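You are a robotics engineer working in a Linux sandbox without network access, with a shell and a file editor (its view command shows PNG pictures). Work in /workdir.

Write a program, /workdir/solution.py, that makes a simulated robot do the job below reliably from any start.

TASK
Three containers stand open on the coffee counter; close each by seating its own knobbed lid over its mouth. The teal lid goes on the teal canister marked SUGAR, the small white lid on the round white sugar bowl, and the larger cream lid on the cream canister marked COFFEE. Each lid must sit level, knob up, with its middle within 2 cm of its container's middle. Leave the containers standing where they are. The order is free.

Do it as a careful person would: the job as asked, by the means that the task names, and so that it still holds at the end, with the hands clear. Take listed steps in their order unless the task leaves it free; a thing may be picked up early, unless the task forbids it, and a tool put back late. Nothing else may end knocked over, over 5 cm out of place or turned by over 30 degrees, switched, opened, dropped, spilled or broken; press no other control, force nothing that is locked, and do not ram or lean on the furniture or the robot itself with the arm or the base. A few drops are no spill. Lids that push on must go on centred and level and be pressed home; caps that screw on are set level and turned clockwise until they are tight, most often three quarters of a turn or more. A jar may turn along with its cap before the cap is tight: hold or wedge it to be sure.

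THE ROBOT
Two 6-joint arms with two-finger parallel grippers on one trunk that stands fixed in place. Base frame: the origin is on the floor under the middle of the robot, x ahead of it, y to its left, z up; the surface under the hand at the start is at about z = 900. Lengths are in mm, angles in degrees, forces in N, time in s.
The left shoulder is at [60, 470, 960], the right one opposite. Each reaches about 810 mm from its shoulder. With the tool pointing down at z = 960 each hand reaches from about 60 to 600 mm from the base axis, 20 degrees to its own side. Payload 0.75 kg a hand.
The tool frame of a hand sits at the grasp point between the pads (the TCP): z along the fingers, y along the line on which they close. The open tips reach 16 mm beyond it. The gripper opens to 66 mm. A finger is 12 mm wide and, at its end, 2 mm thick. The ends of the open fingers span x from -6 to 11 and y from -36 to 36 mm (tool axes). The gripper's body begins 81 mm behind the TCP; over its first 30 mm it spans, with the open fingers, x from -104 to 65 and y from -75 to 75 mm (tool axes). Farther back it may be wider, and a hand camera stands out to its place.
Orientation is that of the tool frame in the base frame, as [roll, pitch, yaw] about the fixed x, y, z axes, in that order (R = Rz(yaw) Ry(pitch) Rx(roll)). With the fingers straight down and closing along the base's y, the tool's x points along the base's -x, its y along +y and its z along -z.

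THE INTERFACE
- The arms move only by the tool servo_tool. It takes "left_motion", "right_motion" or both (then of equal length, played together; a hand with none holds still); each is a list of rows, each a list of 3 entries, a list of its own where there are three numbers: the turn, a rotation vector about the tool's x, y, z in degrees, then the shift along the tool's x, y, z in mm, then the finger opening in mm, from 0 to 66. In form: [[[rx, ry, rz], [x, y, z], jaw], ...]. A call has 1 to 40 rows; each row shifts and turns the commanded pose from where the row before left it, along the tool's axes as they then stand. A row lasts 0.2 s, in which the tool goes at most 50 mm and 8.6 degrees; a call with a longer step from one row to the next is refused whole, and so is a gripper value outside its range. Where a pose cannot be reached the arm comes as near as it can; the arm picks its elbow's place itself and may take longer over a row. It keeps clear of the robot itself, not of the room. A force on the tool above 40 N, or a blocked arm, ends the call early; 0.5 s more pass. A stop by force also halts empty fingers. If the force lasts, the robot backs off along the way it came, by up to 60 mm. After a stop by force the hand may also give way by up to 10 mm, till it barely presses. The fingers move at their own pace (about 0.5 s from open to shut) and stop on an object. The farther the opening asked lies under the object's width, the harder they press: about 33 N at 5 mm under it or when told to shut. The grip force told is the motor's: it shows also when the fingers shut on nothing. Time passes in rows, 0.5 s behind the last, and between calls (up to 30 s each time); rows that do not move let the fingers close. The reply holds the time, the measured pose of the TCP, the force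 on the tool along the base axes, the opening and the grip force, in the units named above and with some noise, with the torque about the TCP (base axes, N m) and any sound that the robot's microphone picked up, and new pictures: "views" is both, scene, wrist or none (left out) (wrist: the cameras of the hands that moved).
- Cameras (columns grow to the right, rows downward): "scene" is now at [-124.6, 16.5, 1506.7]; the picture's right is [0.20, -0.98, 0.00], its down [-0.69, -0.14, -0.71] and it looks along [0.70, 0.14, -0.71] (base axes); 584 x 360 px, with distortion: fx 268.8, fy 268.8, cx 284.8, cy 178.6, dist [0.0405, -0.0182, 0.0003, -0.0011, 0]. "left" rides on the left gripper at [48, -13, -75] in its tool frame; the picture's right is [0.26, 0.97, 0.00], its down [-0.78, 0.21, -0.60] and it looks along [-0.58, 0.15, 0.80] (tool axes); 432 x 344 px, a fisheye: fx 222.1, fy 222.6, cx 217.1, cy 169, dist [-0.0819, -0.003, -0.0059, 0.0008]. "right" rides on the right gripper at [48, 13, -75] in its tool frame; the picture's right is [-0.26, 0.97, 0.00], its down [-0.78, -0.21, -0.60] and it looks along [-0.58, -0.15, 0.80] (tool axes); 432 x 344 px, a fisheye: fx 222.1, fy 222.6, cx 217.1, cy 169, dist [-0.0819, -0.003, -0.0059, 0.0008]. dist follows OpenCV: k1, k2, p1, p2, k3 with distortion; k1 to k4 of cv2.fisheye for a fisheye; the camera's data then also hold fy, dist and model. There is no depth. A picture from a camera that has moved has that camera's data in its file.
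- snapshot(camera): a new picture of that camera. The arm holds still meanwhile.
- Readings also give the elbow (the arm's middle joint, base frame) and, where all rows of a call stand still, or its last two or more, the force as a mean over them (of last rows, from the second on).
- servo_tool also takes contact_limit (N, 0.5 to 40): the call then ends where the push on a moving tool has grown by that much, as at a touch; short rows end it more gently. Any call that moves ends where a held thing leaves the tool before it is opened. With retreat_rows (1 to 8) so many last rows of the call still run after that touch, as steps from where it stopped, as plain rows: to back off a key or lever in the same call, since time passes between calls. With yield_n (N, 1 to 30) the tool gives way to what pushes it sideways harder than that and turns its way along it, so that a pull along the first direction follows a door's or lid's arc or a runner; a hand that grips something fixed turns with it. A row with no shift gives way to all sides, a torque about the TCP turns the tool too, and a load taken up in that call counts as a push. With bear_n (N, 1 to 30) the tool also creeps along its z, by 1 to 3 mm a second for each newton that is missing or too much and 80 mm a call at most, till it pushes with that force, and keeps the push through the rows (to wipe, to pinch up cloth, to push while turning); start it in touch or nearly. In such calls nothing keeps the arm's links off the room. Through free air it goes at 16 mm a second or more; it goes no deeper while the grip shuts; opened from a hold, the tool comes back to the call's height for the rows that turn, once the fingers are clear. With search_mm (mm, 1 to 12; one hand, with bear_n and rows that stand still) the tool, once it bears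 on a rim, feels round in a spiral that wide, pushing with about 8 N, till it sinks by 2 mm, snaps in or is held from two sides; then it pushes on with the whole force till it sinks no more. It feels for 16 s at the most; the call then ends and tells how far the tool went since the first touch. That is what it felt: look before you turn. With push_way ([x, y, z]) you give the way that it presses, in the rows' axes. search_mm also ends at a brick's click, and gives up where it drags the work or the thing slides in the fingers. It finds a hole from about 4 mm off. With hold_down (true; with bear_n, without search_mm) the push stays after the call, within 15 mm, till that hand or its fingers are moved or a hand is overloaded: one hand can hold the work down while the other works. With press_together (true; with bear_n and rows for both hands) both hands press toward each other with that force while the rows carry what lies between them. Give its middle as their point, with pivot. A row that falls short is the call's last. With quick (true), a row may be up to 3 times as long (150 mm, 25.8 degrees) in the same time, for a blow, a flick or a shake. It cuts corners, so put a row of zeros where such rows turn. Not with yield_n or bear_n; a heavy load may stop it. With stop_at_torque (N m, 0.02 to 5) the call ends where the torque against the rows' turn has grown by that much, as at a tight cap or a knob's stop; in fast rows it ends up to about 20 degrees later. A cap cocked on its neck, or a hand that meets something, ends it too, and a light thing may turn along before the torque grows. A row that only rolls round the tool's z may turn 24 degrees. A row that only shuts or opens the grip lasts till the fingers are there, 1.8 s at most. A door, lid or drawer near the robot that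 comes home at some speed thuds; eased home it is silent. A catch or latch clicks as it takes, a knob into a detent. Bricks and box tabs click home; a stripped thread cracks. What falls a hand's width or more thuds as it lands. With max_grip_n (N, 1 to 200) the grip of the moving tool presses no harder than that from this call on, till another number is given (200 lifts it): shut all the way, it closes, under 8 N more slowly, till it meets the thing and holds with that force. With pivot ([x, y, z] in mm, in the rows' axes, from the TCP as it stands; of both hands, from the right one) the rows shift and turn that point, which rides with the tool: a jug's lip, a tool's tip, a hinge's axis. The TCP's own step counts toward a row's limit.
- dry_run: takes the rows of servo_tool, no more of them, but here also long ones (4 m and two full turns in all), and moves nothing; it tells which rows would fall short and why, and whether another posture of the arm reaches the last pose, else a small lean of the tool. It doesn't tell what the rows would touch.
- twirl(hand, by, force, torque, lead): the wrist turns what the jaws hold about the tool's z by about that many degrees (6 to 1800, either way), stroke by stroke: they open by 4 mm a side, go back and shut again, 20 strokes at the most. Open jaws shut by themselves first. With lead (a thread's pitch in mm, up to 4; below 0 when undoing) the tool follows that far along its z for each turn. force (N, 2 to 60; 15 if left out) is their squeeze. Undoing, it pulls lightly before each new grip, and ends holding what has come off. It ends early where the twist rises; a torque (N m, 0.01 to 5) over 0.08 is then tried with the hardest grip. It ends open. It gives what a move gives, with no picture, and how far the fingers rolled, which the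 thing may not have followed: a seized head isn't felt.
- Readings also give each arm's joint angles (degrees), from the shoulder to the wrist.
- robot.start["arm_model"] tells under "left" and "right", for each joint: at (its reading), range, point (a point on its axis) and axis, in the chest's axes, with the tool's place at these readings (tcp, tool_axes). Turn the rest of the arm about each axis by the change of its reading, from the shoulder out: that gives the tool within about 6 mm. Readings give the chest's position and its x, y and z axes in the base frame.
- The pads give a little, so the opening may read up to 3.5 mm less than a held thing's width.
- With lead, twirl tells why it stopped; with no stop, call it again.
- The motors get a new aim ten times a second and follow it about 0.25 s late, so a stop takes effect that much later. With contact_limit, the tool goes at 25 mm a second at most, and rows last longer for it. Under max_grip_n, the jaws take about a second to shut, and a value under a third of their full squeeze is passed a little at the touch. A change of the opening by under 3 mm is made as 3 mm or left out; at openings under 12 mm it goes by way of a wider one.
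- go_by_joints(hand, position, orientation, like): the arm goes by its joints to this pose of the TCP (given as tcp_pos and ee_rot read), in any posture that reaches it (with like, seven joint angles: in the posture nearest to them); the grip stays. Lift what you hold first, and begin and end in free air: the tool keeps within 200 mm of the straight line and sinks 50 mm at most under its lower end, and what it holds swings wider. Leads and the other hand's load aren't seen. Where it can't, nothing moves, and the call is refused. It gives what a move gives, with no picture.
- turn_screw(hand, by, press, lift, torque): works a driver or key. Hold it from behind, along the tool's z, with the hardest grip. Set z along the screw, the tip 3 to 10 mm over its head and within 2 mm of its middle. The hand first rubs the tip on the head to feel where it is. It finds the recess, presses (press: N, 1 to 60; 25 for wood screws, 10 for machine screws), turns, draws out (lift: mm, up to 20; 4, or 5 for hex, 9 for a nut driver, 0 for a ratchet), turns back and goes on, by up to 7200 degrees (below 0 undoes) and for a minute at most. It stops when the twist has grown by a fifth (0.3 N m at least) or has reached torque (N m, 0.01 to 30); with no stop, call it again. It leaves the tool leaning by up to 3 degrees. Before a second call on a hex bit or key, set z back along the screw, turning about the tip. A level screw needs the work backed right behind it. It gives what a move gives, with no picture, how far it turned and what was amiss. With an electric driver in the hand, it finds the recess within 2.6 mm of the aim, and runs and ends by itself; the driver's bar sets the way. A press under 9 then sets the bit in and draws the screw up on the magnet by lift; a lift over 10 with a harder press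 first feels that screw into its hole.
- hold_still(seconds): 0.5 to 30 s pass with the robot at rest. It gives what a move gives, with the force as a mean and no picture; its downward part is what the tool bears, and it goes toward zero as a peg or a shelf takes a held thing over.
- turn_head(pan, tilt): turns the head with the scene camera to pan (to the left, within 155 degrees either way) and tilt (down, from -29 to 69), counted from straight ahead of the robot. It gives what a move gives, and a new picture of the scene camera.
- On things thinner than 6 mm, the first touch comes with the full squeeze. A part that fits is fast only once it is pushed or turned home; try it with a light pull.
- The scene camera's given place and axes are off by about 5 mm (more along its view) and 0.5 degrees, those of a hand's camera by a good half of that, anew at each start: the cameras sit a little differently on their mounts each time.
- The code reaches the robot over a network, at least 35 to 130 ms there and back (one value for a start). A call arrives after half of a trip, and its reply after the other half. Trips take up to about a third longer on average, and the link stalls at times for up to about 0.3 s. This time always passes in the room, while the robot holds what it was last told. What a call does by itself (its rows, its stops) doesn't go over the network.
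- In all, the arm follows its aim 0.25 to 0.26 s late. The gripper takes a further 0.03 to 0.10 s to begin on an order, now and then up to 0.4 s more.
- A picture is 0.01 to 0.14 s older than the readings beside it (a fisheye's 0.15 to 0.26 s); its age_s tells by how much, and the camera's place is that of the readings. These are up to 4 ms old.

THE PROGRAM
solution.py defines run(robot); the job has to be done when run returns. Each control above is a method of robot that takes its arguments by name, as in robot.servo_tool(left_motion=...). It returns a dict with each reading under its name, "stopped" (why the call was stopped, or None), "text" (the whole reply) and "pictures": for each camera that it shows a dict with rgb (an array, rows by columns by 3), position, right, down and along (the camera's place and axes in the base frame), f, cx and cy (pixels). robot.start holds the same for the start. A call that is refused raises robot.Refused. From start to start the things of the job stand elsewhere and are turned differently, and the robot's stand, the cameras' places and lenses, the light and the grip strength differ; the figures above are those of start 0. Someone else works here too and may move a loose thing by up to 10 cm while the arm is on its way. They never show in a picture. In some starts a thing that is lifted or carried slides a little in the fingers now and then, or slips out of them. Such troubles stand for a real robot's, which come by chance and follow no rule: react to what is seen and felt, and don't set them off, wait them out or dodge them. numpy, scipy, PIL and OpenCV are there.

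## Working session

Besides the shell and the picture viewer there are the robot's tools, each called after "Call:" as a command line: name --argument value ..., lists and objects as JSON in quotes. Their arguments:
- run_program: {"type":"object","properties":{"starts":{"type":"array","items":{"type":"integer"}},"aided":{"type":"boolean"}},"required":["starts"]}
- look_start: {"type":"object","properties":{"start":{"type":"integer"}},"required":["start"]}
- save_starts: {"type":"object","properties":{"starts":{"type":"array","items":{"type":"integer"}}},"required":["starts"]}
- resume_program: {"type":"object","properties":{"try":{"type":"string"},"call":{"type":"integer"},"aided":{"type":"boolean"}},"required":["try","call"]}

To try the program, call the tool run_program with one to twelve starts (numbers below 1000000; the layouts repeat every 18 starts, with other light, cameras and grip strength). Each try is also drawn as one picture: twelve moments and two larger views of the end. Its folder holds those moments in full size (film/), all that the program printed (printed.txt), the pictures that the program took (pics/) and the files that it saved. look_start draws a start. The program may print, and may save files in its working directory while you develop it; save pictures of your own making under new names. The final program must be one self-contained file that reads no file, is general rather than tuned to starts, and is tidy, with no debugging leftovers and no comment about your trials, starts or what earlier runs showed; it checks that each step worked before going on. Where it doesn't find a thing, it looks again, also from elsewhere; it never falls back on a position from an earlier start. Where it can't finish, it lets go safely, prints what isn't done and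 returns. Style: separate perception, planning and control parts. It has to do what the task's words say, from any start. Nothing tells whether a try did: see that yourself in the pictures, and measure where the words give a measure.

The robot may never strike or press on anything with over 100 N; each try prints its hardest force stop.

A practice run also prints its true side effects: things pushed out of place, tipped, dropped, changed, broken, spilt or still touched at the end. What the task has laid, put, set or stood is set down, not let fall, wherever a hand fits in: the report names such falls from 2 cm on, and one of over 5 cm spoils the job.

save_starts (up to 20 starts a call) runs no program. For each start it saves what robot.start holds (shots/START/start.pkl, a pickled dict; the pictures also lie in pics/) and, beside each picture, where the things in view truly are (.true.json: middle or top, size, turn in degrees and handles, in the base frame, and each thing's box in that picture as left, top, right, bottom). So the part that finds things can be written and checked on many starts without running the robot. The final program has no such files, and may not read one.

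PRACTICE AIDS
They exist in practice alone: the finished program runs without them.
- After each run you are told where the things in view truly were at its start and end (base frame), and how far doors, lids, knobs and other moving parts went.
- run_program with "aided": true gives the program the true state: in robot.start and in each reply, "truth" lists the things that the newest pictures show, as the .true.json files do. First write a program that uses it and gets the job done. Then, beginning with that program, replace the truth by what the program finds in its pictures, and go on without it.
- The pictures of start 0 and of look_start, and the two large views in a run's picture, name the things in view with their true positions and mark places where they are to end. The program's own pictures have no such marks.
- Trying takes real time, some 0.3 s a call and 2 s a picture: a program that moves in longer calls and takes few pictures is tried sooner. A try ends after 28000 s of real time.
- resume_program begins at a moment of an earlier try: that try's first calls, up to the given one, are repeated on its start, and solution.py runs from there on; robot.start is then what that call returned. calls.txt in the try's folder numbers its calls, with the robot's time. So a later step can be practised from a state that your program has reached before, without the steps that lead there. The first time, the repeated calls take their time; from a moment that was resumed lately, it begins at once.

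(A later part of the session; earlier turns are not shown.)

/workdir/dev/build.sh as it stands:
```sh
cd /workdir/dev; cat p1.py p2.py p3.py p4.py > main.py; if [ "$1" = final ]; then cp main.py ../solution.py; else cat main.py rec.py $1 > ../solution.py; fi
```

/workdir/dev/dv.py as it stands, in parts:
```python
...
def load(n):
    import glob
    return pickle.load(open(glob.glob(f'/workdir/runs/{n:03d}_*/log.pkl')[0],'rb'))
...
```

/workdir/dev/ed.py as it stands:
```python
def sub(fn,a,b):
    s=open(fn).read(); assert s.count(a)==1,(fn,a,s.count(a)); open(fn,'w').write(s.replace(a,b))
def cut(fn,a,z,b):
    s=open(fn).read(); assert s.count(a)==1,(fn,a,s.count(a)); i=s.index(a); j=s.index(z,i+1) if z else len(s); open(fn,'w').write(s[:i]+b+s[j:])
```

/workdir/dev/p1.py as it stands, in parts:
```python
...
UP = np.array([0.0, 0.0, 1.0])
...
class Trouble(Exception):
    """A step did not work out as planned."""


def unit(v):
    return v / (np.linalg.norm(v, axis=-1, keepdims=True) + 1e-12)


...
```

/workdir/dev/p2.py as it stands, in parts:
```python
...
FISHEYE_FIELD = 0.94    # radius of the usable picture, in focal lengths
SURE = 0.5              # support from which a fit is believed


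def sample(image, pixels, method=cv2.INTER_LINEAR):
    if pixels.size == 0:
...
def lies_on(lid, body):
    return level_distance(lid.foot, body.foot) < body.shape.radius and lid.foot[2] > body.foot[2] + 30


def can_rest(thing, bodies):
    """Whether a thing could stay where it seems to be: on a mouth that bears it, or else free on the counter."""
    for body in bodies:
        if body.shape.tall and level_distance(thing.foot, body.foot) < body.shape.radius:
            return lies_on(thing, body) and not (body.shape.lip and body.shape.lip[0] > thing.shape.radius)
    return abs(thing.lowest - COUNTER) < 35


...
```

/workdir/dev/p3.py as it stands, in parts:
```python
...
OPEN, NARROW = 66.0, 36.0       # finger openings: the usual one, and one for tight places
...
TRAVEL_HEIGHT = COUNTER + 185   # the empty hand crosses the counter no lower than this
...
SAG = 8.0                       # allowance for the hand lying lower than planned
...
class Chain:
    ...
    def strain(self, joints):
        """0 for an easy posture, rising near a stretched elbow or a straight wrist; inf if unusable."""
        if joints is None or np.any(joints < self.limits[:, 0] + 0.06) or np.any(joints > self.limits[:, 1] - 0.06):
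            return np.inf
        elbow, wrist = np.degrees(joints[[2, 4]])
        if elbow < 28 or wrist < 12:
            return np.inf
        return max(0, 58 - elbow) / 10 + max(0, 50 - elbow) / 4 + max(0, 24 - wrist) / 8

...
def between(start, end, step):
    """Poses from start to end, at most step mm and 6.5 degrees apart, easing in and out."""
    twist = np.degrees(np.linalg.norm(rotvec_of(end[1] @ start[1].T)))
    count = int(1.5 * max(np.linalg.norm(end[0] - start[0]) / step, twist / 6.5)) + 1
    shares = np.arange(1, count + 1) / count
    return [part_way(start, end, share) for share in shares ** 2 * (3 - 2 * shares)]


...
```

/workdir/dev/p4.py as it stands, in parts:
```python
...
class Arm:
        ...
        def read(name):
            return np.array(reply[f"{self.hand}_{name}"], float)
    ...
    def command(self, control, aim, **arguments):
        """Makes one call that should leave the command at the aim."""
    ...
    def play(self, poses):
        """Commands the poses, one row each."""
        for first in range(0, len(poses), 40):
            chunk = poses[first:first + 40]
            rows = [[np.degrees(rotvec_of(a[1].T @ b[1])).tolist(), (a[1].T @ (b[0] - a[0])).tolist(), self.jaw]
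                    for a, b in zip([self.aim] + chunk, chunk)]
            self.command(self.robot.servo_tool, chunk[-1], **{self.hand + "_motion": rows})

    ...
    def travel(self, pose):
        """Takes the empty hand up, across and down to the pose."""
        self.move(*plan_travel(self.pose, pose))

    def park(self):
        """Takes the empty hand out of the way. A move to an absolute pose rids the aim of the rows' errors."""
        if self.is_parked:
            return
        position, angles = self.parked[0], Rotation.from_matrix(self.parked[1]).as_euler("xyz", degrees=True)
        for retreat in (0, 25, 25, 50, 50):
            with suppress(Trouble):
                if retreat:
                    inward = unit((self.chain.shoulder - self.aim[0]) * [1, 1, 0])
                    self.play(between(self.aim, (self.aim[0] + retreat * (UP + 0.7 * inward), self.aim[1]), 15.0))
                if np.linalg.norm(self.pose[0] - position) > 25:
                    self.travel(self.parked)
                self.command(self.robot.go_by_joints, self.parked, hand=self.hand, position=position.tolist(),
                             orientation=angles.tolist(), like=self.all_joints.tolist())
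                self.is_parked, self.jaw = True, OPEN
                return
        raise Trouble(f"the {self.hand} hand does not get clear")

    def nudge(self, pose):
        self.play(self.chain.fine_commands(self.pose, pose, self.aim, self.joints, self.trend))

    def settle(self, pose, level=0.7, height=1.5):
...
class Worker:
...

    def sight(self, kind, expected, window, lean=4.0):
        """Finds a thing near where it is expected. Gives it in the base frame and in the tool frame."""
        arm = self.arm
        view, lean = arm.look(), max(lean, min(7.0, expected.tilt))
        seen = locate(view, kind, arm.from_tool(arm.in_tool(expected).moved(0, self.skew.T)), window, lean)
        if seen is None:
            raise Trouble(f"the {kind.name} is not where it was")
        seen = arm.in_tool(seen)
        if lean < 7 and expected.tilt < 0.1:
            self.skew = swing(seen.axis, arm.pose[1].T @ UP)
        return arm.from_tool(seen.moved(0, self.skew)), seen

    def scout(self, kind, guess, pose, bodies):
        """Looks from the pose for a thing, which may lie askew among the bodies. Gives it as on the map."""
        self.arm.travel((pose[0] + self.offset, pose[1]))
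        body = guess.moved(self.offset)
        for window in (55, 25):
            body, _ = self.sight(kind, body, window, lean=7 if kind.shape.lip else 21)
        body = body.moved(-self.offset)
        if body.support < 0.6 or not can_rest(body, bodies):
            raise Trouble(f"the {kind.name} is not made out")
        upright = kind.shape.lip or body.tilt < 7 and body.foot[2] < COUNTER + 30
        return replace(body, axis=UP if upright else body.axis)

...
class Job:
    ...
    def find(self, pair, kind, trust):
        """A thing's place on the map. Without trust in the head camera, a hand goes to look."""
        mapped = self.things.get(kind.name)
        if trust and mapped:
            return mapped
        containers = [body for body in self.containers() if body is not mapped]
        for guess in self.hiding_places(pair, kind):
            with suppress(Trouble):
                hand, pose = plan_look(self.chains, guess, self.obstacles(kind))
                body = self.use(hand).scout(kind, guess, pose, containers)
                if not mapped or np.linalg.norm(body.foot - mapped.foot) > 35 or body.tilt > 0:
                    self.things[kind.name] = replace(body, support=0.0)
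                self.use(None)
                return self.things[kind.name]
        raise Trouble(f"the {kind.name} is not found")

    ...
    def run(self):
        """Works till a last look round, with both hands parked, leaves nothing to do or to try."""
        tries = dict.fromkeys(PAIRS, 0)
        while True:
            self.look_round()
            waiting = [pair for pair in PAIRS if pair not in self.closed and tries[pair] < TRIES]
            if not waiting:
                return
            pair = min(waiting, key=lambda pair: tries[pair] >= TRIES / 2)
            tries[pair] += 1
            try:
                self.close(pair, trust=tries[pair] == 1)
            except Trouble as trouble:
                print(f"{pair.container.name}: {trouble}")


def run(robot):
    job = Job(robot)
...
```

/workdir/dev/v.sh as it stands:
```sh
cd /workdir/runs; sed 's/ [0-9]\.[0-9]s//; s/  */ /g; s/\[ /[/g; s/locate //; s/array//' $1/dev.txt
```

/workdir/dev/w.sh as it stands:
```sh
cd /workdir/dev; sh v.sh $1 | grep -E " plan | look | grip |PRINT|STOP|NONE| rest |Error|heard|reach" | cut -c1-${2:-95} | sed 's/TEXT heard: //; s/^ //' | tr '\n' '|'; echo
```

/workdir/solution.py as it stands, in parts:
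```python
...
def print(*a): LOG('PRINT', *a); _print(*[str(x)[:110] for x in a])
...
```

```bash
cd /workdir/dev; for i in 1 2 3 4; do cp p$i.py v3a_p$i.txt; done; python3 - <<'E'
from ed import *
sub('p1.py','''    """A step did not work out as planned."""
''','''    """A step did not work out as planned."""


class Missing(Trouble):
    """A thing was looked for everywhere in vain."""
''')
sub('p3.py','''        elbow, wrist = np.degrees(joints[[2, 4]])
        if elbow < 28 or wrist < 12:''','''        shoulder, elbow, wrist = np.degrees(joints[[1, 2, 4]])
        if shoulder < -60 or elbow < 28 or wrist < 12:''')
cut('p4.py','    def park(self):','    def nudge(self','''    def park(self):
        """Takes the empty hand out of the way. If the way is blocked, it draws back and tries again."""
        if self.is_parked:
            return
        for retreat in (0, 25, 25, 50, 50):
            with suppress(Trouble):
                if retreat:
                    inward = unit((self.chain.shoulder - self.aim[0]) * [1, 1, 0])
                    self.play(between(self.aim, (self.aim[0] + retreat * (UP + 0.7 * inward), self.aim[1]), 15.0))
                if np.linalg.norm(self.pose[0] - self.parked[0]) > 25:
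                    self.travel(self.parked)
                break
        if self.pose[0][2] < TRAVEL_HEIGHT - SAG:
            raise Trouble(f"the {self.hand} hand does not get clear")
        # Unlike rows, this move is absolute, so it also rids the aim of the errors that the rows have added up.
        angles = Rotation.from_matrix(self.parked[1]).as_euler("xyz", degrees=True)
        self.command(self.robot.go_by_joints, self.parked, hand=self.hand, position=self.parked[0].tolist(),
                     orientation=angles.tolist(), like=self.all_joints.tolist())
        self.is_parked, self.jaw = True, OPEN

''')
sub('p4.py','''    def sight(self, kind, expected, window, lean=4.0):''','''    def sight(self, kind, expected, window, lean=4.0):''')
sub('p4.py','''        if seen is None:
            raise Trouble(f"the {kind.name} is not where it was")''','''        if seen is None or seen.support < (SURE if kind.shape.tall else GRASPABLE):
            raise Trouble(f"the {kind.name} is not where it was")''')
sub('p4.py','''        if body.support < 0.6 or not can_rest(body, bodies):''','''        enough = BEYOND_DOUBT if any(lies_on(body, other) for other in bodies) else GRASPABLE
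        if body.support < enough or not can_rest(body, bodies):''')
sub('p2.py','''SURE = 0.5              # support from which a fit is believed
''','''SURE = 0.5              # support from which a fit is believed
GRASPABLE = 0.59        # and from which the fingers go for it
BEYOND_DOUBT = 0.73     # and from which a lid on a container is not just that container's own edges
''')
sub('p4.py','''        raise Trouble(f"the {kind.name} is not found")''','''        raise Missing(f"the {kind.name} is not found")''')
sub('p4.py','''                print(f"{pair.container.name}: {trouble}")
''','''                print(f"{pair.container.name}: {trouble}")
                if isinstance(trouble, Missing):    # a whole search counts as several tries
                    tries[pair] += 2
''')
E
awk 'length>120' p[1-4].py; sh build.sh; python3 -c "import ast;ast.parse(open('/workdir/solution.py').read())"; grep -n "go_by_joints" -r ../runs/03[2-6]*/dev.txt | head -3; grep -c go_by_joints ../runs/036*/calls.txt
```

```text
../runs/036_start21/calls.txt:92
../runs/036_start24/calls.txt:81
../runs/036_start32/calls.txt:124
../runs/036_start35/calls.txt:65
```

```bash
cd /workdir/dev; python3 - <<'E'
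from ed import *
cut('p4.py','    def park(self):','    def nudge(self','''    def park(self):
        """Takes the empty hand out of the way. If the way is blocked, it draws back and tries again."""
        if self.is_parked:
            return
        for retreat in (0, 25, 25, 50, 50):
            with suppress(Trouble):
                if retreat:
                    inward = unit((self.chain.shoulder - self.aim[0]) * [1, 1, 0])
                    self.play(between(self.aim, (self.aim[0] + retreat * (UP + 0.7 * inward), self.aim[1]), 15.0))
                if np.linalg.norm(self.pose[0] - self.parked[0]) > 25:
                    self.travel(self.parked)
                self.park_by_joints()
                return
        if self.pose[0][2] < TRAVEL_HEIGHT:
            raise Trouble(f"the {self.hand} hand does not get clear")
        self.park_by_joints()

    def park_by_joints(self):
        """This move is absolute, so it also rids the aim of the errors that the rows have added up."""
        angles = Rotation.from_matrix(self.parked[1]).as_euler("xyz", degrees=True)
        self.command(self.robot.go_by_joints, self.parked, hand=self.hand, position=self.parked[0].tolist(),
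                     orientation=angles.tolist(), like=self.all_joints.tolist())
        self.is_parked, self.jaw = True, OPEN

''')
E
awk 'length>120' p[1-4].py; sh build.sh; python3 -c "import ast;ast.parse(open('/workdir/solution.py').read())"; tail -3 ../solution.py | cut -c1-100
```

```text
    except Exception: LOG(_tb.format_exc()); raise
    finally:
        _pk.dump(_log, open('log.pkl', 'wb')); _pk.dump(_fits, open('fits.pkl', 'wb')); _pk.dump(_ai
```

Call:
run_program --starts '[2030,2032,2033,2520,2521,2523,2526,2531]' --aided true

```text
start 2030: the program ran to its end; ended at 406 s after 247 calls; force stops 0; side effects: none; picture: runs/037_start2030/film.png
truly, at the start (base frame, mm): lid middle [370.0, 200.0, 922.0], turned -90.0 degrees; canister middle [401.0, 51.0, 945.0], turned -172.0 degrees; sugar bowl lid middle [327.0, -67.0, 918.0], turned -155.0 degrees; sugar bowl middle [555.0, -27.0, 932.0], turned -142.0 degrees; lid middle [370.0, -300.0, 922.0], turned -90.0 degrees; canister middle [509.0, -201.0, 945.0], turned -149.0 degrees; milk jug middle [565.0, 237.0, 955.0], turned -118.0 degrees; bar cloth middle [618.0, -353.0, 901.0], its own corners [[539.0, -268.0, 901.0], [534.0, -427.0, 901.0], [693.0, -434.0, 903.0], [698.0, -275.0, 901.0]], 100% lying open
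truly, at the end (base frame, mm): lid middle [404.0, 50.0, 998.0], turned -101.0 degrees; canister middle [404.0, 50.0, 945.0], turned -171.0 degrees; sugar bowl lid middle [556.0, -25.0, 976.0], turned 177.0 degrees; sugar bowl middle [556.0, -26.0, 932.0], turned -142.0 degrees; lid middle [509.0, -202.0, 998.0], turned -87.0 degrees; canister middle [509.0, -202.0, 945.0], turned -148.0 degrees; blue latte cup middle [576.0, 384.0, 932.0], turned 110.0 degrees; milk jug middle [565.0, 237.0, 955.0], turned -118.0 degrees; grind button middle [696.0, 424.0, 1168.0], slid to -0.0 (shut 0.0, open 2.0); bar cloth middle [618.0, -353.0, 901.0], its own corners [[539.0, -268.0, 901.0], [534.0, -427.0, 901.0], [693.0, -434.0, 903.0], [698.0, -275.0, 901.0]], 100% lying open; dose dial middle [693.0, 381.0, 1176.0], turned to 60.0 degrees (shut 0.0, open 60.0); power button middle [702.0, 424.0, 1192.0], slid to -0.0 (shut 0.0, open 2.0); program button middle [699.0, 336.0, 1180.0], slid to -0.0 (shut 0.0, open 2.0); one-cup button middle [699.0, 305.0, 1180.0], slid to -0.0 (shut 0.0, open 2.0)
truly, parts that move: grind button slides from 0 (shut) to 2 (open) mm: -0 at the start, -0 to -0 on the way, -0 at the end; dose dial turns from 0 (shut) to 60 (open) degrees: 60 at the start, 60 to 60 on the way, 60 at the end; power button slides from 0 (shut) to 2 (open) mm: -0 at the start, -0 to -0 on the way, -0 at the end; program button slides from 0 (shut) to 2 (open) mm: -0 at the start, -0 to -0 on the way, -0 at the end; one-cup button slides from 0 (shut) to 2 (open) mm: -0 at the start, -0 to -0 on the way, -0 at the end; steam wand turns from 0 (shut) to 45 (open) degrees: -0 at the start, -0 to -0 on the way, -0 at the end; two-cup button slides from 0 (shut) to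 2 (open) mm: -0 at the start, -0 to -0 on the way, -0 at the end; steam dial turns from 0 (shut) to 60 (open) degrees: 0 at the start, 0 to 0 on the way, 0 at the end
COFFEE canister: the cream lid has slid to the fingertips
COFFEE canister: stopped in row 11 (right hand): the held thing left the tool; the commanded pose is now the m

start 2032: the program ran to its end; ended at 327 s after 219 calls; force stops 0; side effects: none; picture: runs/037_start2032/film.png
truly, at the start (base frame, mm): lid middle [370.0, 350.0, 922.0], turned -90.0 degrees; canister middle [383.0, 186.0, 945.0], turned 165.0 degrees; sugar bowl lid middle [327.0, 42.0, 918.0], turned 68.0 degrees; sugar bowl middle [554.0, 52.0, 932.0], turned 90.0 degrees; lid middle [370.0, -150.0, 922.0], turned -90.0 degrees; canister middle [489.0, -62.0, 945.0], turned -81.0 degrees; milk jug middle [565.0, 387.0, 955.0], turned -118.0 degrees; bar cloth middle [618.0, -203.0, 901.0], its own corners [[539.0, -118.0, 901.0], [534.0, -277.0, 901.0], [693.0, -284.0, 903.0], [698.0, -125.0, 901.0]], 100% lying open
truly, at the end (base frame, mm): lid middle [378.0, 180.0, 998.0], turned -110.0 degrees; canister middle [378.0, 180.0, 945.0], turned 167.0 degrees; sugar bowl lid middle [554.0, 51.0, 976.0], turned 41.0 degrees; sugar bowl middle [554.0, 52.0, 932.0], turned 90.0 degrees; lid middle [491.0, -65.0, 998.0], turned -92.0 degrees; canister middle [491.0, -65.0, 945.0], turned -81.0 degrees; milk jug middle [565.0, 387.0, 955.0], turned -118.0 degrees; blue latte cup middle [576.0, 534.0, 932.0], turned 110.0 degrees; dose dial middle [693.0, 531.0, 1176.0], turned to 60.0 degrees (shut 0.0, open 60.0); one-cup button middle [699.0, 455.0, 1180.0], slid to -0.0 (shut 0.0, open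 2.0); program button middle [699.0, 486.0, 1180.0], slid to -0.0 (shut 0.0, open 2.0); top coffee cabinet drawer middle [505.0, 450.0, 771.0], slid to 0.0 (shut 0.0, open 475.0); two-cup button middle [699.0, 424.0, 1180.0], slid to -0.0 (shut 0.0, open 2.0); grind button middle [696.0, 574.0, 1168.0], slid to -0.0 (shut 0.0, open 2.0); steam wand middle [707.0, 404.0, 1097.0], turned to -0.0 degrees (shut 0.0, open 45.0); power button middle [702.0, 574.0, 1192.0], slid to -0.0 (shut 0.0, open 2.0)
truly, parts that move: dose dial turns from 0 (shut) to 60 (open) degrees: 60 at the start, 60 to 60 on the way, 60 at the end; program button slides from 0 (shut) to 2 (open) mm: -0 at the start, -0 to -0 on the way, -0 at the end; one-cup button slides from 0 (shut) to 2 (open) mm: -0 at the start, -0 to -0 on the way, -0 at the end; two-cup button slides from 0 (shut) to 2 (open) mm: -0 at the start, -0 to -0 on the way, -0 at the end; grind button slides from 0 (shut) to 2 (open) mm: -0 at the start, -0 to -0 on the way, -0 at the end; top coffee cabinet drawer slides from 0 (shut) to 475 (open) mm: 0 at the start, 0 to 0 on the way, 0 at the end; steam wand turns from 0 (shut) to 45 (open) degrees: -0 at the start, -0 to -0 on the way, -0 at the end; power button slides from 0 (shut) to 2 (open) mm: -0 at the start, -0 to -0 on the way, -0 at the end

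start 2033: the program ran to its end; ended at 262 s after 155 calls; force stops 0; side effects: none; picture: runs/037_start2033/film.png
truly, at the start (base frame, mm): lid middle [320.0, 200.0, 922.0], turned -90.0 degrees; canister middle [440.0, 69.0, 945.0], turned 169.0 degrees; sugar bowl lid middle [259.0, -50.0, 918.0], turned 149.0 degrees; sugar bowl middle [558.0, -29.0, 932.0], turned 94.0 degrees; lid middle [320.0, -300.0, 922.0], turned -90.0 degrees; canister middle [407.0, -119.0, 945.0], turned 118.0 degrees; milk jug middle [515.0, 237.0, 955.0], turned -118.0 degrees; bar cloth middle [568.0, -353.0, 901.0], its own corners [[489.0, -268.0, 901.0], [484.0, -427.0, 901.0], [643.0, -434.0, 903.0], [648.0, -275.0, 901.0]], 100% lying open; steam wand middle [657.0, 254.0, 1097.0], turned to -0.0 degrees (shut 0.0, open 45.0); two-cup button middle [649.0, 274.0, 1180.0], slid to -0.0 (shut 0.0, open 2.0); blue latte cup middle [526.0, 384.0, 932.0], turned 110.0 degrees; one-cup button middle [649.0, 305.0, 1180.0], slid to -0.0 (shut 0.0, open 2.0); top coffee cabinet drawer middle [455.0, 300.0, 771.0], slid to 0.0 (shut 0.0, open 475.0)
truly, at the end (base frame, mm): lid middle [440.0, 72.0, 998.0], turned -91.0 degrees; canister middle [440.0, 72.0, 945.0], turned 170.0 degrees; sugar bowl lid middle [560.0, -27.0, 976.0], turned 140.0 degrees; sugar bowl middle [559.0, -28.0, 932.0], turned 95.0 degrees; lid middle [408.0, -118.0, 998.0], turned -78.0 degrees; canister middle [408.0, -118.0, 945.0], turned 118.0 degrees; blue latte cup middle [526.0, 384.0, 932.0], turned 110.0 degrees; grind button middle [646.0, 424.0, 1168.0], slid to -0.0 (shut 0.0, open 2.0); dose dial middle [643.0, 381.0, 1176.0], turned to 60.0 degrees (shut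 0.0, open 60.0); milk jug middle [515.0, 237.0, 955.0], turned -118.0 degrees; power button middle [652.0, 424.0, 1192.0], slid to -0.0 (shut 0.0, open 2.0); bar cloth middle [568.0, -353.0, 901.0], its own corners [[489.0, -268.0, 901.0], [484.0, -427.0, 901.0], [643.0, -434.0, 903.0], [648.0, -275.0, 901.0]], 100% lying open; program button middle [649.0, 336.0, 1180.0], slid to -0.0 (shut 0.0, open 2.0); one-cup button middle [649.0, 305.0, 1180.0], slid to -0.0 (shut 0.0, open 2.0); portafilter middle [635.0, 336.0, 1104.0], turned -104.0 degrees; two-cup button middle [649.0, 274.0, 1180.0], slid to -0.0 (shut 0.0, open 2.0)
truly, parts that move: steam wand turns from 0 (shut) to 45 (open) degrees: -0 at the start, -0 to -0 on the way, -0 at the end; two-cup button slides from 0 (shut) to 2 (open) mm: -0 at the start, -0 to -0 on the way, -0 at the end; one-cup button slides from 0 (shut) to 2 (open) mm: -0 at the start, -0 to -0 on the way, -0 at the end; top coffee cabinet drawer slides from 0 (shut) to 475 (open) mm: 0 at the start, 0 to 0 on the way, 0 at the end; grind button slides from 0 (shut) to 2 (open) mm: -0 at the start, -0 to -0 on the way, -0 at the end; dose dial turns from 0 (shut) to 60 (open) degrees: 60 at the start, 60 to 60 on the way, 60 at the end; power button slides from 0 (shut) to 2 (open) mm: -0 at the start, -0 to -0 on the way, -0 at the end; program button slides from 0 (shut) to 2 (open) mm: -0 at the start, -0 to -0 on the way, -0 at the end

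start 2520: the program ran to its end; ended at 356 s after 203 calls; force stops 0; side effects: none; picture: runs/037_start2520/film.png
truly, at the start (base frame, mm): lid middle [370.0, 250.0, 922.0], turned -90.0 degrees; canister middle [460.0, 160.0, 945.0], turned -90.0 degrees; sugar bowl lid middle [408.0, -125.0, 918.0], turned -157.0 degrees; sugar bowl middle [522.0, 24.0, 932.0], turned 129.0 degrees; lid middle [370.0, -250.0, 922.0], turned -90.0 degrees; canister middle [569.0, -149.0, 945.0], turned 87.0 degrees; milk jug middle [565.0, 286.0, 955.0], turned -118.0 degrees; bar cloth middle [618.0, -303.0, 901.0], its own corners [[539.0, -218.0, 901.0], [534.0, -377.0, 901.0], [693.0, -384.0, 903.0], [698.0, -225.0, 901.0]], 100% lying open
truly, at the end (base frame, mm): lid middle [461.0, 158.0, 998.0], turned -94.0 degrees; canister middle [461.0, 158.0, 945.0], turned -90.0 degrees; sugar bowl lid middle [524.0, 22.0, 976.0], turned -136.0 degrees; sugar bowl middle [523.0, 23.0, 932.0], turned 130.0 degrees; lid middle [567.0, -146.0, 998.0], turned -95.0 degrees; canister middle [567.0, -146.0, 945.0], turned 87.0 degrees; blue latte cup middle [576.0, 434.0, 932.0], turned 110.0 degrees; milk jug middle [565.0, 286.0, 955.0], turned -118.0 degrees; dose dial middle [693.0, 431.0, 1176.0], turned to 60.0 degrees (shut 0.0, open 60.0); grind button middle [696.0, 474.0, 1168.0], slid to -0.0 (shut 0.0, open 2.0); power button middle [702.0, 474.0, 1192.0], slid to -0.0 (shut 0.0, open 2.0); program button middle [699.0, 386.0, 1180.0], slid to -0.0 (shut 0.0, open 2.0); one-cup button middle [699.0, 355.0, 1180.0], slid to -0.0 (shut 0.0, open 2.0); bar cloth middle [618.0, -303.0, 901.0], its own corners [[539.0, -218.0, 901.0], [534.0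, -377.0, 901.0], [693.0, -384.0, 903.0], [698.0, -225.0, 901.0]], 100% lying open; top coffee cabinet drawer middle [505.0, 350.0, 771.0], slid to 0.0 (shut 0.0, open 475.0); two-cup button middle [699.0, 324.0, 1180.0], slid to -0.0 (shut 0.0, open 2.0)
truly, parts that move: grind button slides from 0 (shut) to 2 (open) mm: -0 at the start, -0 to -0 on the way, -0 at the end; dose dial turns from 0 (shut) to 60 (open) degrees: 60 at the start, 60 to 60 on the way, 60 at the end; power button slides from 0 (shut) to 2 (open) mm: -0 at the start, -0 to -0 on the way, -0 at the end; program button slides from 0 (shut) to 2 (open) mm: -0 at the start, -0 to -0 on the way, -0 at the end; one-cup button slides from 0 (shut) to 2 (open) mm: -0 at the start, -0 to -0 on the way, -0 at the end; two-cup button slides from 0 (shut) to 2 (open) mm: -0 at the start, -0 to -0 on the way, -0 at the end; top coffee cabinet drawer slides from 0 (shut) to 475 (open) mm: 0 at the start, 0 to 0 on the way, 0 at the end; steam wand turns from 0 (shut) to 45 (open) degrees: -0 at the start, -0 to -0 on the way, -0 at the end
sugar bowl: the white lid is not where it was
sugar bowl: stopped in row 9 (left hand): the held thing left the tool; the commanded pose is now the measured

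start 2521: the program ran to its end; ended at 257 s after 165 calls; force stops 0; side effects: none; picture: runs/037_start2521/film.png
truly, at the start (base frame, mm): lid middle [370.0, 250.0, 922.0], turned -90.0 degrees; canister middle [564.0, 130.0, 945.0], turned 5.0 degrees; sugar bowl lid middle [334.0, 51.0, 918.0], turned 53.0 degrees; sugar bowl middle [465.0, -14.0, 932.0], turned -147.0 degrees; lid middle [370.0, -250.0, 922.0], turned -90.0 degrees; canister middle [502.0, -152.0, 945.0], turned 174.0 degrees; milk jug middle [565.0, 286.0, 955.0], turned -118.0 degrees
truly, at the end (base frame, mm): lid middle [570.0, 132.0, 998.0], turned -91.0 degrees; canister middle [570.0, 132.0, 945.0], turned 6.0 degrees; sugar bowl lid middle [467.0, -15.0, 976.0], turned 57.0 degrees; sugar bowl middle [466.0, -14.0, 932.0], turned -148.0 degrees; lid middle [504.0, -154.0, 998.0], turned -90.0 degrees; canister middle [504.0, -154.0, 945.0], turned 174.0 degrees; blue latte cup middle [576.0, 434.0, 932.0], turned 110.0 degrees; milk jug middle [565.0, 286.0, 955.0], turned -118.0 degrees; dose dial middle [693.0, 431.0, 1176.0], turned to 60.0 degrees (shut 0.0, open 60.0); grind button middle [696.0, 474.0, 1168.0], slid to -0.0 (shut 0.0, open 2.0); power button middle [702.0, 474.0, 1192.0], slid to -0.0 (shut 0.0, open 2.0); program button middle [699.0, 386.0, 1180.0], slid to -0.0 (shut 0.0, open 2.0); one-cup button middle [699.0, 355.0, 1180.0], slid to -0.0 (shut 0.0, open 2.0); bar cloth middle [618.0, -303.0, 901.0], its own corners [[539.0, -218.0, 901.0], [534.0, -377.0, 901.0], [693.0, -384.0, 903.0], [698.0, -225.0, 901.0]], 100% lying open; top coffee cabinet drawer middle [505.0, 350.0, 771.0], slid to 0.0 (shut 0.0, open 475.0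); two-cup button middle [699.0, 324.0, 1180.0], slid to -0.0 (shut 0.0, open 2.0)
truly, parts that move: dose dial turns from 0 (shut) to 60 (open) degrees: 60 at the start, 60 to 60 on the way, 60 at the end; grind button slides from 0 (shut) to 2 (open) mm: -0 at the start, -0 to -0 on the way, -0 at the end; power button slides from 0 (shut) to 2 (open) mm: -0 at the start, -0 to -0 on the way, -0 at the end; program button slides from 0 (shut) to 2 (open) mm: -0 at the start, -0 to -0 on the way, -0 at the end; one-cup button slides from 0 (shut) to 2 (open) mm: -0 at the start, -0 to -0 on the way, -0 at the end; two-cup button slides from 0 (shut) to 2 (open) mm: -0 at the start, -0 to -0 on the way, -0 at the end; top coffee cabinet drawer slides from 0 (shut) to 475 (open) mm: 0 at the start, 0 to 0 on the way, 0 at the end; steam wand turns from 0 (shut) to 45 (open) degrees: -0 at the start, -0 to -0 on the way, -0 at the end

start 2523: the program ran to its end; ended at 246 s after 158 calls; force stops 0; side effects: none; picture: runs/037_start2523/film.png
truly, at the start (base frame, mm): lid middle [370.0, 150.0, 922.0], turned -90.0 degrees; canister middle [460.0, 60.0, 945.0], turned -90.0 degrees; sugar bowl lid middle [402.0, -195.0, 918.0], turned 80.0 degrees; sugar bowl middle [483.0, -63.0, 932.0], turned -105.0 degrees; lid middle [370.0, -350.0, 922.0], turned -90.0 degrees; canister middle [574.0, -254.0, 945.0], turned -103.0 degrees; milk jug middle [565.0, 186.0, 955.0], turned -118.0 degrees; blue latte cup middle [576.0, 334.0, 932.0], turned 110.0 degrees; steam wand middle [707.0, 203.0, 1097.0], turned to -0.0 degrees (shut 0.0, open 45.0); two-cup button middle [699.0, 224.0, 1180.0], slid to -0.0 (shut 0.0, open 2.0); top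 coffee cabinet drawer middle [505.0, 250.0, 771.0], slid to 0.0 (shut 0.0, open 475.0)
truly, at the end (base frame, mm): lid middle [459.0, 57.0, 998.0], turned -89.0 degrees; canister middle [459.0, 57.0, 945.0], turned -90.0 degrees; sugar bowl lid middle [484.0, -61.0, 976.0], turned 87.0 degrees; sugar bowl middle [484.0, -61.0, 932.0], turned -104.0 degrees; lid middle [577.0, -256.0, 997.0], turned -88.0 degrees; canister middle [577.0, -256.0, 945.0], turned -103.0 degrees; blue latte cup middle [576.0, 334.0, 932.0], turned 110.0 degrees; bar cloth middle [618.0, -403.0, 901.0], its own corners [[539.0, -318.0, 901.0], [534.0, -477.0, 901.0], [693.0, -484.0, 903.0], [698.0, -325.0, 901.0]], 100% lying open; grind button middle [696.0, 374.0, 1168.0], slid to -0.0 (shut 0.0, open 2.0); power button middle [702.0, 374.0, 1192.0], slid to -0.0 (shut 0.0, open 2.0); dose dial middle [693.0, 331.0, 1176.0], turned to 60.0 degrees (shut 0.0, open 60.0); milk jug middle [565.0, 186.0, 955.0], turned -118.0 degrees
truly, parts that move: steam wand turns from 0 (shut) to 45 (open) degrees: -0 at the start, -0 to -0 on the way, -0 at the end; two-cup button slides from 0 (shut) to 2 (open) mm: -0 at the start, -0 to -0 on the way, -0 at the end; top coffee cabinet drawer slides from 0 (shut) to 475 (open) mm: 0 at the start, 0 to 0 on the way, 0 at the end; grind button slides from 0 (shut) to 2 (open) mm: -0 at the start, -0 to -0 on the way, -0 at the end; power button slides from 0 (shut) to 2 (open) mm: -0 at the start, -0 to -0 on the way, -0 at the end; dose dial turns from 0 (shut) to 60 (open) degrees: 60 at the start, 60 to 60 on the way, 60 at the end; steam dial turns from 0 (shut) to 60 (open) degrees: 0 at the start, 0 to 0 on the way, 0 at the end; one-cup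 button slides from 0 (shut) to 2 (open) mm: -0 at the start, -0 to -0 on the way, -0 at the end

start 2526: the program ran to its end; ended at 295 s after 177 calls; force stops 0; side effects: none; picture: runs/037_start2526/film.png
truly, at the start (base frame, mm): lid middle [320.0, 250.0, 922.0], turned -90.0 degrees; canister middle [484.0, 106.0, 945.0], turned -103.0 degrees; sugar bowl lid middle [275.0, -4.0, 918.0], turned 118.0 degrees; sugar bowl middle [422.0, -44.0, 932.0], turned 81.0 degrees; lid middle [320.0, -250.0, 922.0], turned -90.0 degrees; canister middle [410.0, -160.0, 945.0], turned -90.0 degrees; milk jug middle [515.0, 287.0, 955.0], turned -118.0 degrees; bar cloth middle [568.0, -303.0, 901.0], its own corners [[489.0, -218.0, 901.0], [484.0, -377.0, 901.0], [643.0, -384.0, 903.0], [648.0, -225.0, 901.0]], 100% lying open; steam wand middle [657.0, 304.0, 1097.0], turned to -0.0 degrees (shut 0.0, open 45.0); two-cup button middle [649.0, 324.0, 1180.0], slid to -0.0 (shut 0.0, open 2.0)
truly, at the end (base frame, mm): lid middle [482.0, 104.0, 998.0], turned -89.0 degrees; canister middle [482.0, 104.0, 945.0], turned -104.0 degrees; sugar bowl lid middle [422.0, -45.0, 976.0], turned 135.0 degrees; sugar bowl middle [422.0, -44.0, 932.0], turned 82.0 degrees; lid middle [414.0, -160.0, 998.0], turned -89.0 degrees; canister middle [414.0, -160.0, 945.0], turned -90.0 degrees; blue latte cup middle [526.0, 434.0, 932.0], turned 110.0 degrees; milk jug middle [515.0, 287.0, 955.0], turned -118.0 degrees; grind button middle [646.0, 474.0, 1168.0], slid to -0.0 (shut 0.0, open 2.0); dose dial middle [643.0, 431.0, 1176.0], turned to 60.0 degrees (shut 0.0, open 60.0); power button middle [652.0, 474.0, 1192.0], slid to -0.0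 (shut 0.0, open 2.0); program button middle [649.0, 386.0, 1180.0], slid to -0.0 (shut 0.0, open 2.0); one-cup button middle [649.0, 355.0, 1180.0], slid to -0.0 (shut 0.0, open 2.0); two-cup button middle [649.0, 324.0, 1180.0], slid to -0.0 (shut 0.0, open 2.0); portafilter middle [635.0, 386.0, 1104.0], turned -104.0 degrees; bar cloth middle [568.0, -303.0, 901.0], its own corners [[489.0, -218.0, 901.0], [484.0, -377.0, 901.0], [643.0, -384.0, 903.0], [648.0, -225.0, 901.0]], 100% lying open
truly, parts that move: steam wand turns from 0 (shut) to 45 (open) degrees: -0 at the start, -0 to -0 on the way, -0 at the end; two-cup button slides from 0 (shut) to 2 (open) mm: -0 at the start, -0 to -0 on the way, -0 at the end; grind button slides from 0 (shut) to 2 (open) mm: -0 at the start, -0 to -0 on the way, -0 at the end; dose dial turns from 0 (shut) to 60 (open) degrees: 60 at the start, 60 to 60 on the way, 60 at the end; power button slides from 0 (shut) to 2 (open) mm: -0 at the start, -0 to -0 on the way, -0 at the end; program button slides from 0 (shut) to 2 (open) mm: -0 at the start, -0 to -0 on the way, -0 at the end; one-cup button slides from 0 (shut) to 2 (open) mm: -0 at the start, -0 to -0 on the way, -0 at the end; steam dial turns from 0 (shut) to 60 (open) degrees: 0 at the start, 0 to 0 on the way, 0 at the end
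sugar bowl: the white lid is not where it was

start 2531: the program ran to its end; ended at 230 s after 151 calls; force stops 0; side effects: none; picture: runs/037_start2531/film.png
truly, at the start (base frame, mm): lid middle [320.0, 150.0, 922.0], turned -90.0 degrees; canister middle [421.0, 32.0, 945.0], turned 171.0 degrees; sugar bowl lid middle [354.0, -103.0, 918.0], turned 7.0 degrees; sugar bowl middle [483.0, -111.0, 932.0], turned -41.0 degrees; lid middle [320.0, -350.0, 922.0], turned -90.0 degrees; canister middle [461.0, -268.0, 945.0], turned 179.0 degrees; blue latte cup middle [526.0, 334.0, 932.0], turned 110.0 degrees; grind button middle [646.0, 374.0, 1168.0], slid to -0.0 (shut 0.0, open 2.0); power button middle [652.0, 374.0, 1192.0], slid to -0.0 (shut 0.0, open 2.0); dose dial middle [643.0, 331.0, 1176.0], turned to 60.0 degrees (shut 0.0, open 60.0); tumbler middle [635.0, 560.0, 946.0], turned -90.0 degrees; program button middle [649.0, 286.0, 1180.0], slid to -0.0 (shut 0.0, open 2.0); portafilter middle [635.0, 286.0, 1104.0], turned -104.0 degrees; drip tray middle [674.0, 331.0, 935.0], turned -90.0 degrees; dosing cup middle [707.0, 401.0, 1001.0], turned -90.0 degrees; one-cup button middle [649.0, 255.0, 1180.0], slid to -0.0 (shut 0.0, open 2.0)
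truly, at the end (base frame, mm): lid middle [419.0, 32.0, 997.0], turned -89.0 degrees; canister middle [419.0, 32.0, 945.0], turned 171.0 degrees; sugar bowl lid middle [485.0, -111.0, 976.0], turned -4.0 degrees; sugar bowl middle [484.0, -111.0, 932.0], turned -40.0 degrees; lid middle [460.0, -265.0, 998.0], turned -89.0 degrees; canister middle [460.0, -265.0, 945.0], turned 180.0 degrees; blue latte cup middle [526.0, 334.0, 932.0], turned 110.0 degrees; bar cloth middle [568.0, -403.0, 901.0], its own corners [[489.0, -318.0, 901.0], [484.0, -477.0, 901.0], [643.0, -484.0, 903.0], [648.0, -325.0, 901.0]], 100% lying open; grind button middle [646.0, 374.0, 1168.0], slid to -0.0 (shut 0.0, open 2.0); power button middle [652.0, 374.0, 1192.0], slid to -0.0 (shut 0.0, open 2.0); dose dial middle [643.0, 331.0, 1176.0], turned to 60.0 degrees (shut 0.0, open 60.0); milk jug middle [515.0, 187.0, 955.0], turned -118.0 degrees; tumbler middle [635.0, 560.0, 946.0], turned -90.0 degrees; program button middle [649.0, 286.0, 1180.0], slid to -0.0 (shut 0.0, open 2.0); one-cup button middle [649.0, 255.0, 1180.0], slid to -0.0 (shut 0.0, open 2.0); portafilter middle [635.0, 286.0, 1104.0], turned -104.0 degrees
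truly, parts that move: grind button slides from 0 (shut) to 2 (open) mm: -0 at the start, -0 to -0 on the way, -0 at the end; power button slides from 0 (shut) to 2 (open) mm: -0 at the start, -0 to -0 on the way, -0 at the end; dose dial turns from 0 (shut) to 60 (open) degrees: 60 at the start, 60 to 60 on the way, 60 at the end; program button slides from 0 (shut) to 2 (open) mm: -0 at the start, -0 to -0 on the way, -0 at the end; one-cup button slides from 0 (shut) to 2 (open) mm: -0 at the start, -0 to -0 on the way, -0 at the end; steam wand turns from 0 (shut) to 45 (open) degrees: -0 at the start, -0 to -0 on the way, -0 at the end; steam dial turns from 0 (shut) to 60 (open) degrees: 0 at the start, 0 to 0 on the way, 0 at the end; top coffee cabinet drawer slides from 0 (shut) to 475 (open) mm: 0 at the start, 0 to 0 on the way, 0 at the end
```

```bash
cd /workdir/dev; for r in 037_start2030 037_start2032 037_start2520 037_start2526; do echo == $r; sh w.sh $r 130; done; cd ../runs; python3 - <<'E'
import pickle,glob,collections,numpy as np
D=collections.defaultdict(list)
for f in sorted(glob.glob('037*/fits.pkl')):
    run=f.split('/')[0]
    F=pickle.load(open(f,'rb'))
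    for i,name,gf,ga,r,a in F:
        if r is None: continue
        D[(name,str(a[0]))].append((round(float(r[2]),2),run,i))
for k in sorted(D):
    v=sorted(D[k]); print(k,len(v),'med',v[len(v)//2][0],[ (x[0],x[1][9:]) for x in v[:4]])
E
```

```text
== 037_start2030
5 plan white lid ('right', 42, 1.9, [15, 0]) t 12.30|47 plan cream lid ('right', 30, 0.0, [0, 0]) t 82.60|71 rest [359.8 -290.7 900. ]|89 PRINT COFFEE canister: the cream lid has slid to the fingertips|92 look right [357. -289. 900.] 0 20|97 look right [501. -193. 900.] 0 20|102 plan cream lid ('right', 30, 0.0, [0, 0]) t 173.50|123 STOP stopped in row 11 (right hand): the held thing left the tool; the commanded pose is now the measured one|126 PRINT COFFEE canister: stopped in row 11 (right hand): the held thing left the tool; the commanded pose is now the measured on|129 look right [349. -276. 900.] 0 20|134 look right [501. -193. 900.] 0 20|139 plan cream lid ('right', 30, 0.0, [0, 0]) t 237.70|180 snap|193 plan teal lid ('left', 30, 0.0, [0, 0]) t 318.80|236 snap|
== 037_start2032
5 plan white lid ('left', 42, 2.3, [45, 0]) t 12.50|51 plan cream lid ('right', 36, 0.1, [0, 0]) t 85.50|89 snap|107 plan teal lid ('left', 30, 0.0, [0, 0]) t 171.40|209 snap|
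== 037_start2520
5 plan white lid ('left', 48, 4.2, [0, 30]) t 12.10|14 white lid NONE [411.8 -117. 895. ] true [387.0, -53.0, 918.0] 0|14 PRINT sugar bowl: the white lid is not where it was|17 look right [387. -45. 900.] 0 20|22 look left [521. 31. 900.] 0 35|27 plan white lid ('left', 36, 2.0, [0, 15]) t 67.30|46 STOP stopped in row 9 (left hand): the held thing left the tool; the commanded pose is now the measured one|49 PRINT sugar bowl: stopped in row 9 (left hand): the held thing left the tool; the commanded pose is now the measured one|52 look right [383. -46. 900.] 0 20|57 look right [520. 31. 900.] 0 35|62 plan white lid ('left', 36, 1.9, [0, 15]) t 136.10|104 plan cream lid ('right', 36, 0.3, [0, 0]) t 204.00|140 snap|153 plan teal lid ('left', 30, 0.0, [0, 0]) t 281.10|191 snap|
== 037_start2526
5 plan white lid ('left', 36, 0.2, [0, 0]) t 12.20|15 PRINT sugar bowl: the white lid is not where it was|18 look right [284. -65. 900.] 0 20|23 look right [423. -42. 900.] 0 20|28 plan white lid ('left', 36, 0.2, [0, 0]) t 66.60|73 plan cream lid ('right', 30, 0.0, [0, 0]) t 135.60|112 snap|122 plan teal lid ('left', 30, 0.0, [0, 0]) t 208.80|161 snap|
('COFFEE canister', '12') 10 med 0.9 [(0.82, '2033'), (0.82, '2526'), (0.87, '2032'), (0.88, '2523')]
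('COFFEE canister', '25') 2 med 0.91 [(0.89, '2030'), (0.91, '2030')]
('COFFEE canister', '40') 10 med 0.91 [(0.87, '2033'), (0.87, '2526'), (0.89, '2523'), (0.89, '2531')]
('COFFEE canister', '55') 2 med 0.91 [(0.89, '2030'), (0.91, '2030')]
('COFFEE canister', '8') 10 med 0.9 [(0.81, '2033'), (0.82, '2526'), (0.86, '2523'), (0.87, '2032')]
('SUGAR canister', '12') 8 med 0.87 [(0.83, '2520'), (0.84, '2032'), (0.86, '2033'), (0.87, '2030')]
('SUGAR canister', '40') 8 med 0.83 [(0.8, '2032'), (0.82, '2030'), (0.82, '2520'), (0.82, '2523')]
('SUGAR canister', '8') 8 med 0.87 [(0.82, '2520'), (0.84, '2032'), (0.85, '2526'), (0.86, '2033')]
('cream lid', '12') 10 med 0.81 [(0.79, '2030'), (0.8, '2033'), (0.8, '2520'), (0.8, '2521')]
('cream lid', '16') 8 med 0.84 [(0.79, '2526'), (0.82, '2531'), (0.83, '2520'), (0.83, '2521')]
('cream lid', '25') 2 med 0.76 [(0.74, '2030'), (0.76, '2030')]
('cream lid', '40') 10 med 0.82 [(0.72, '2523'), (0.78, '2033'), (0.78, '2520'), (0.79, '2521')]
('cream lid', '55') 2 med 0.76 [(0.73, '2030'), (0.76, '2030')]
('cream lid', '8') 20 med 0.83 [(0.79, '2033'), (0.79, '2521'), (0.8, '2030'), (0.8, '2520')]
('cream lid', 'held') 53 med 0.85 [(0.76, '2523'), (0.77, '2520'), (0.79, '2030'), (0.79, '2523')]
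('sugar bowl', '12') 11 med 0.78 [(0.66, '2520'), (0.71, '2520'), (0.71, '2526'), (0.75, '2523')]
('sugar bowl', '25') 3 med 0.84 [(0.71, '2526'), (0.84, '2520'), (0.86, '2520')]
('sugar bowl', '40') 11 med 0.78 [(0.69, '2520'), (0.71, '2520'), (0.74, '2526'), (0.75, '2521')]
('sugar bowl', '55') 3 med 0.76 [(0.68, '2526'), (0.76, '2520'), (0.86, '2520')]
('sugar bowl', '8') 11 med 0.77 [(0.67, '2520'), (0.69, '2520'), (0.71, '2520'), (0.75, '2523')]
('teal lid', '12') 8 med 0.91 [(0.86, '2520'), (0.89, '2526'), (0.9, '2521'), (0.91, '2032')]
('teal lid', '16') 8 med 0.94 [(0.91, '2526'), (0.92, '2520'), (0.93, '2531'), (0.94, '2521')]
('teal lid', '40') 8 med 0.97 [(0.93, '2032'), (0.95, '2521'), (0.95, '2526'), (0.96, '2520')]
('teal lid', '8') 16 med 0.86 [(0.8, '2526'), (0.81, '2520'), (0.82, '2521'), (0.82, '2526')]
('teal lid', 'held') 63 med 0.86 [(0.75, '2526'), (0.79, '2032'), (0.81, '2520'), (0.83, '2032')]
('white lid', '12') 10 med 0.87 [(0.52, '2526'), (0.8, '2032'), (0.81, '2033'), (0.81, '2523')]
('white lid', '16') 8 med 0.78 [(0.66, '2523'), (0.74, '2520'), (0.77, '2033'), (0.77, '2531')]
('white lid', '25') 3 med 0.86 [(0.83, '2526'), (0.86, '2520'), (0.86, '2520')]
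('white lid', '40') 10 med 0.84 [(0.74, '2521'), (0.78, '2526'), (0.82, '2032'), (0.82, '2033')]
('white lid', '55') 3 med 0.85 [(0.84, '2526'), (0.85, '2520'), (0.87, '2520')]
('white lid', '8') 18 med 0.87 [(0.69, '2032'), (0.74, '2032'), (0.78, '2033'), (0.81, '2033')]
('white lid', 'held') 52 med 0.87 [(0.68, '2520'), (0.72, '2033'), (0.74, '2032'), (0.74, '2033')]
```

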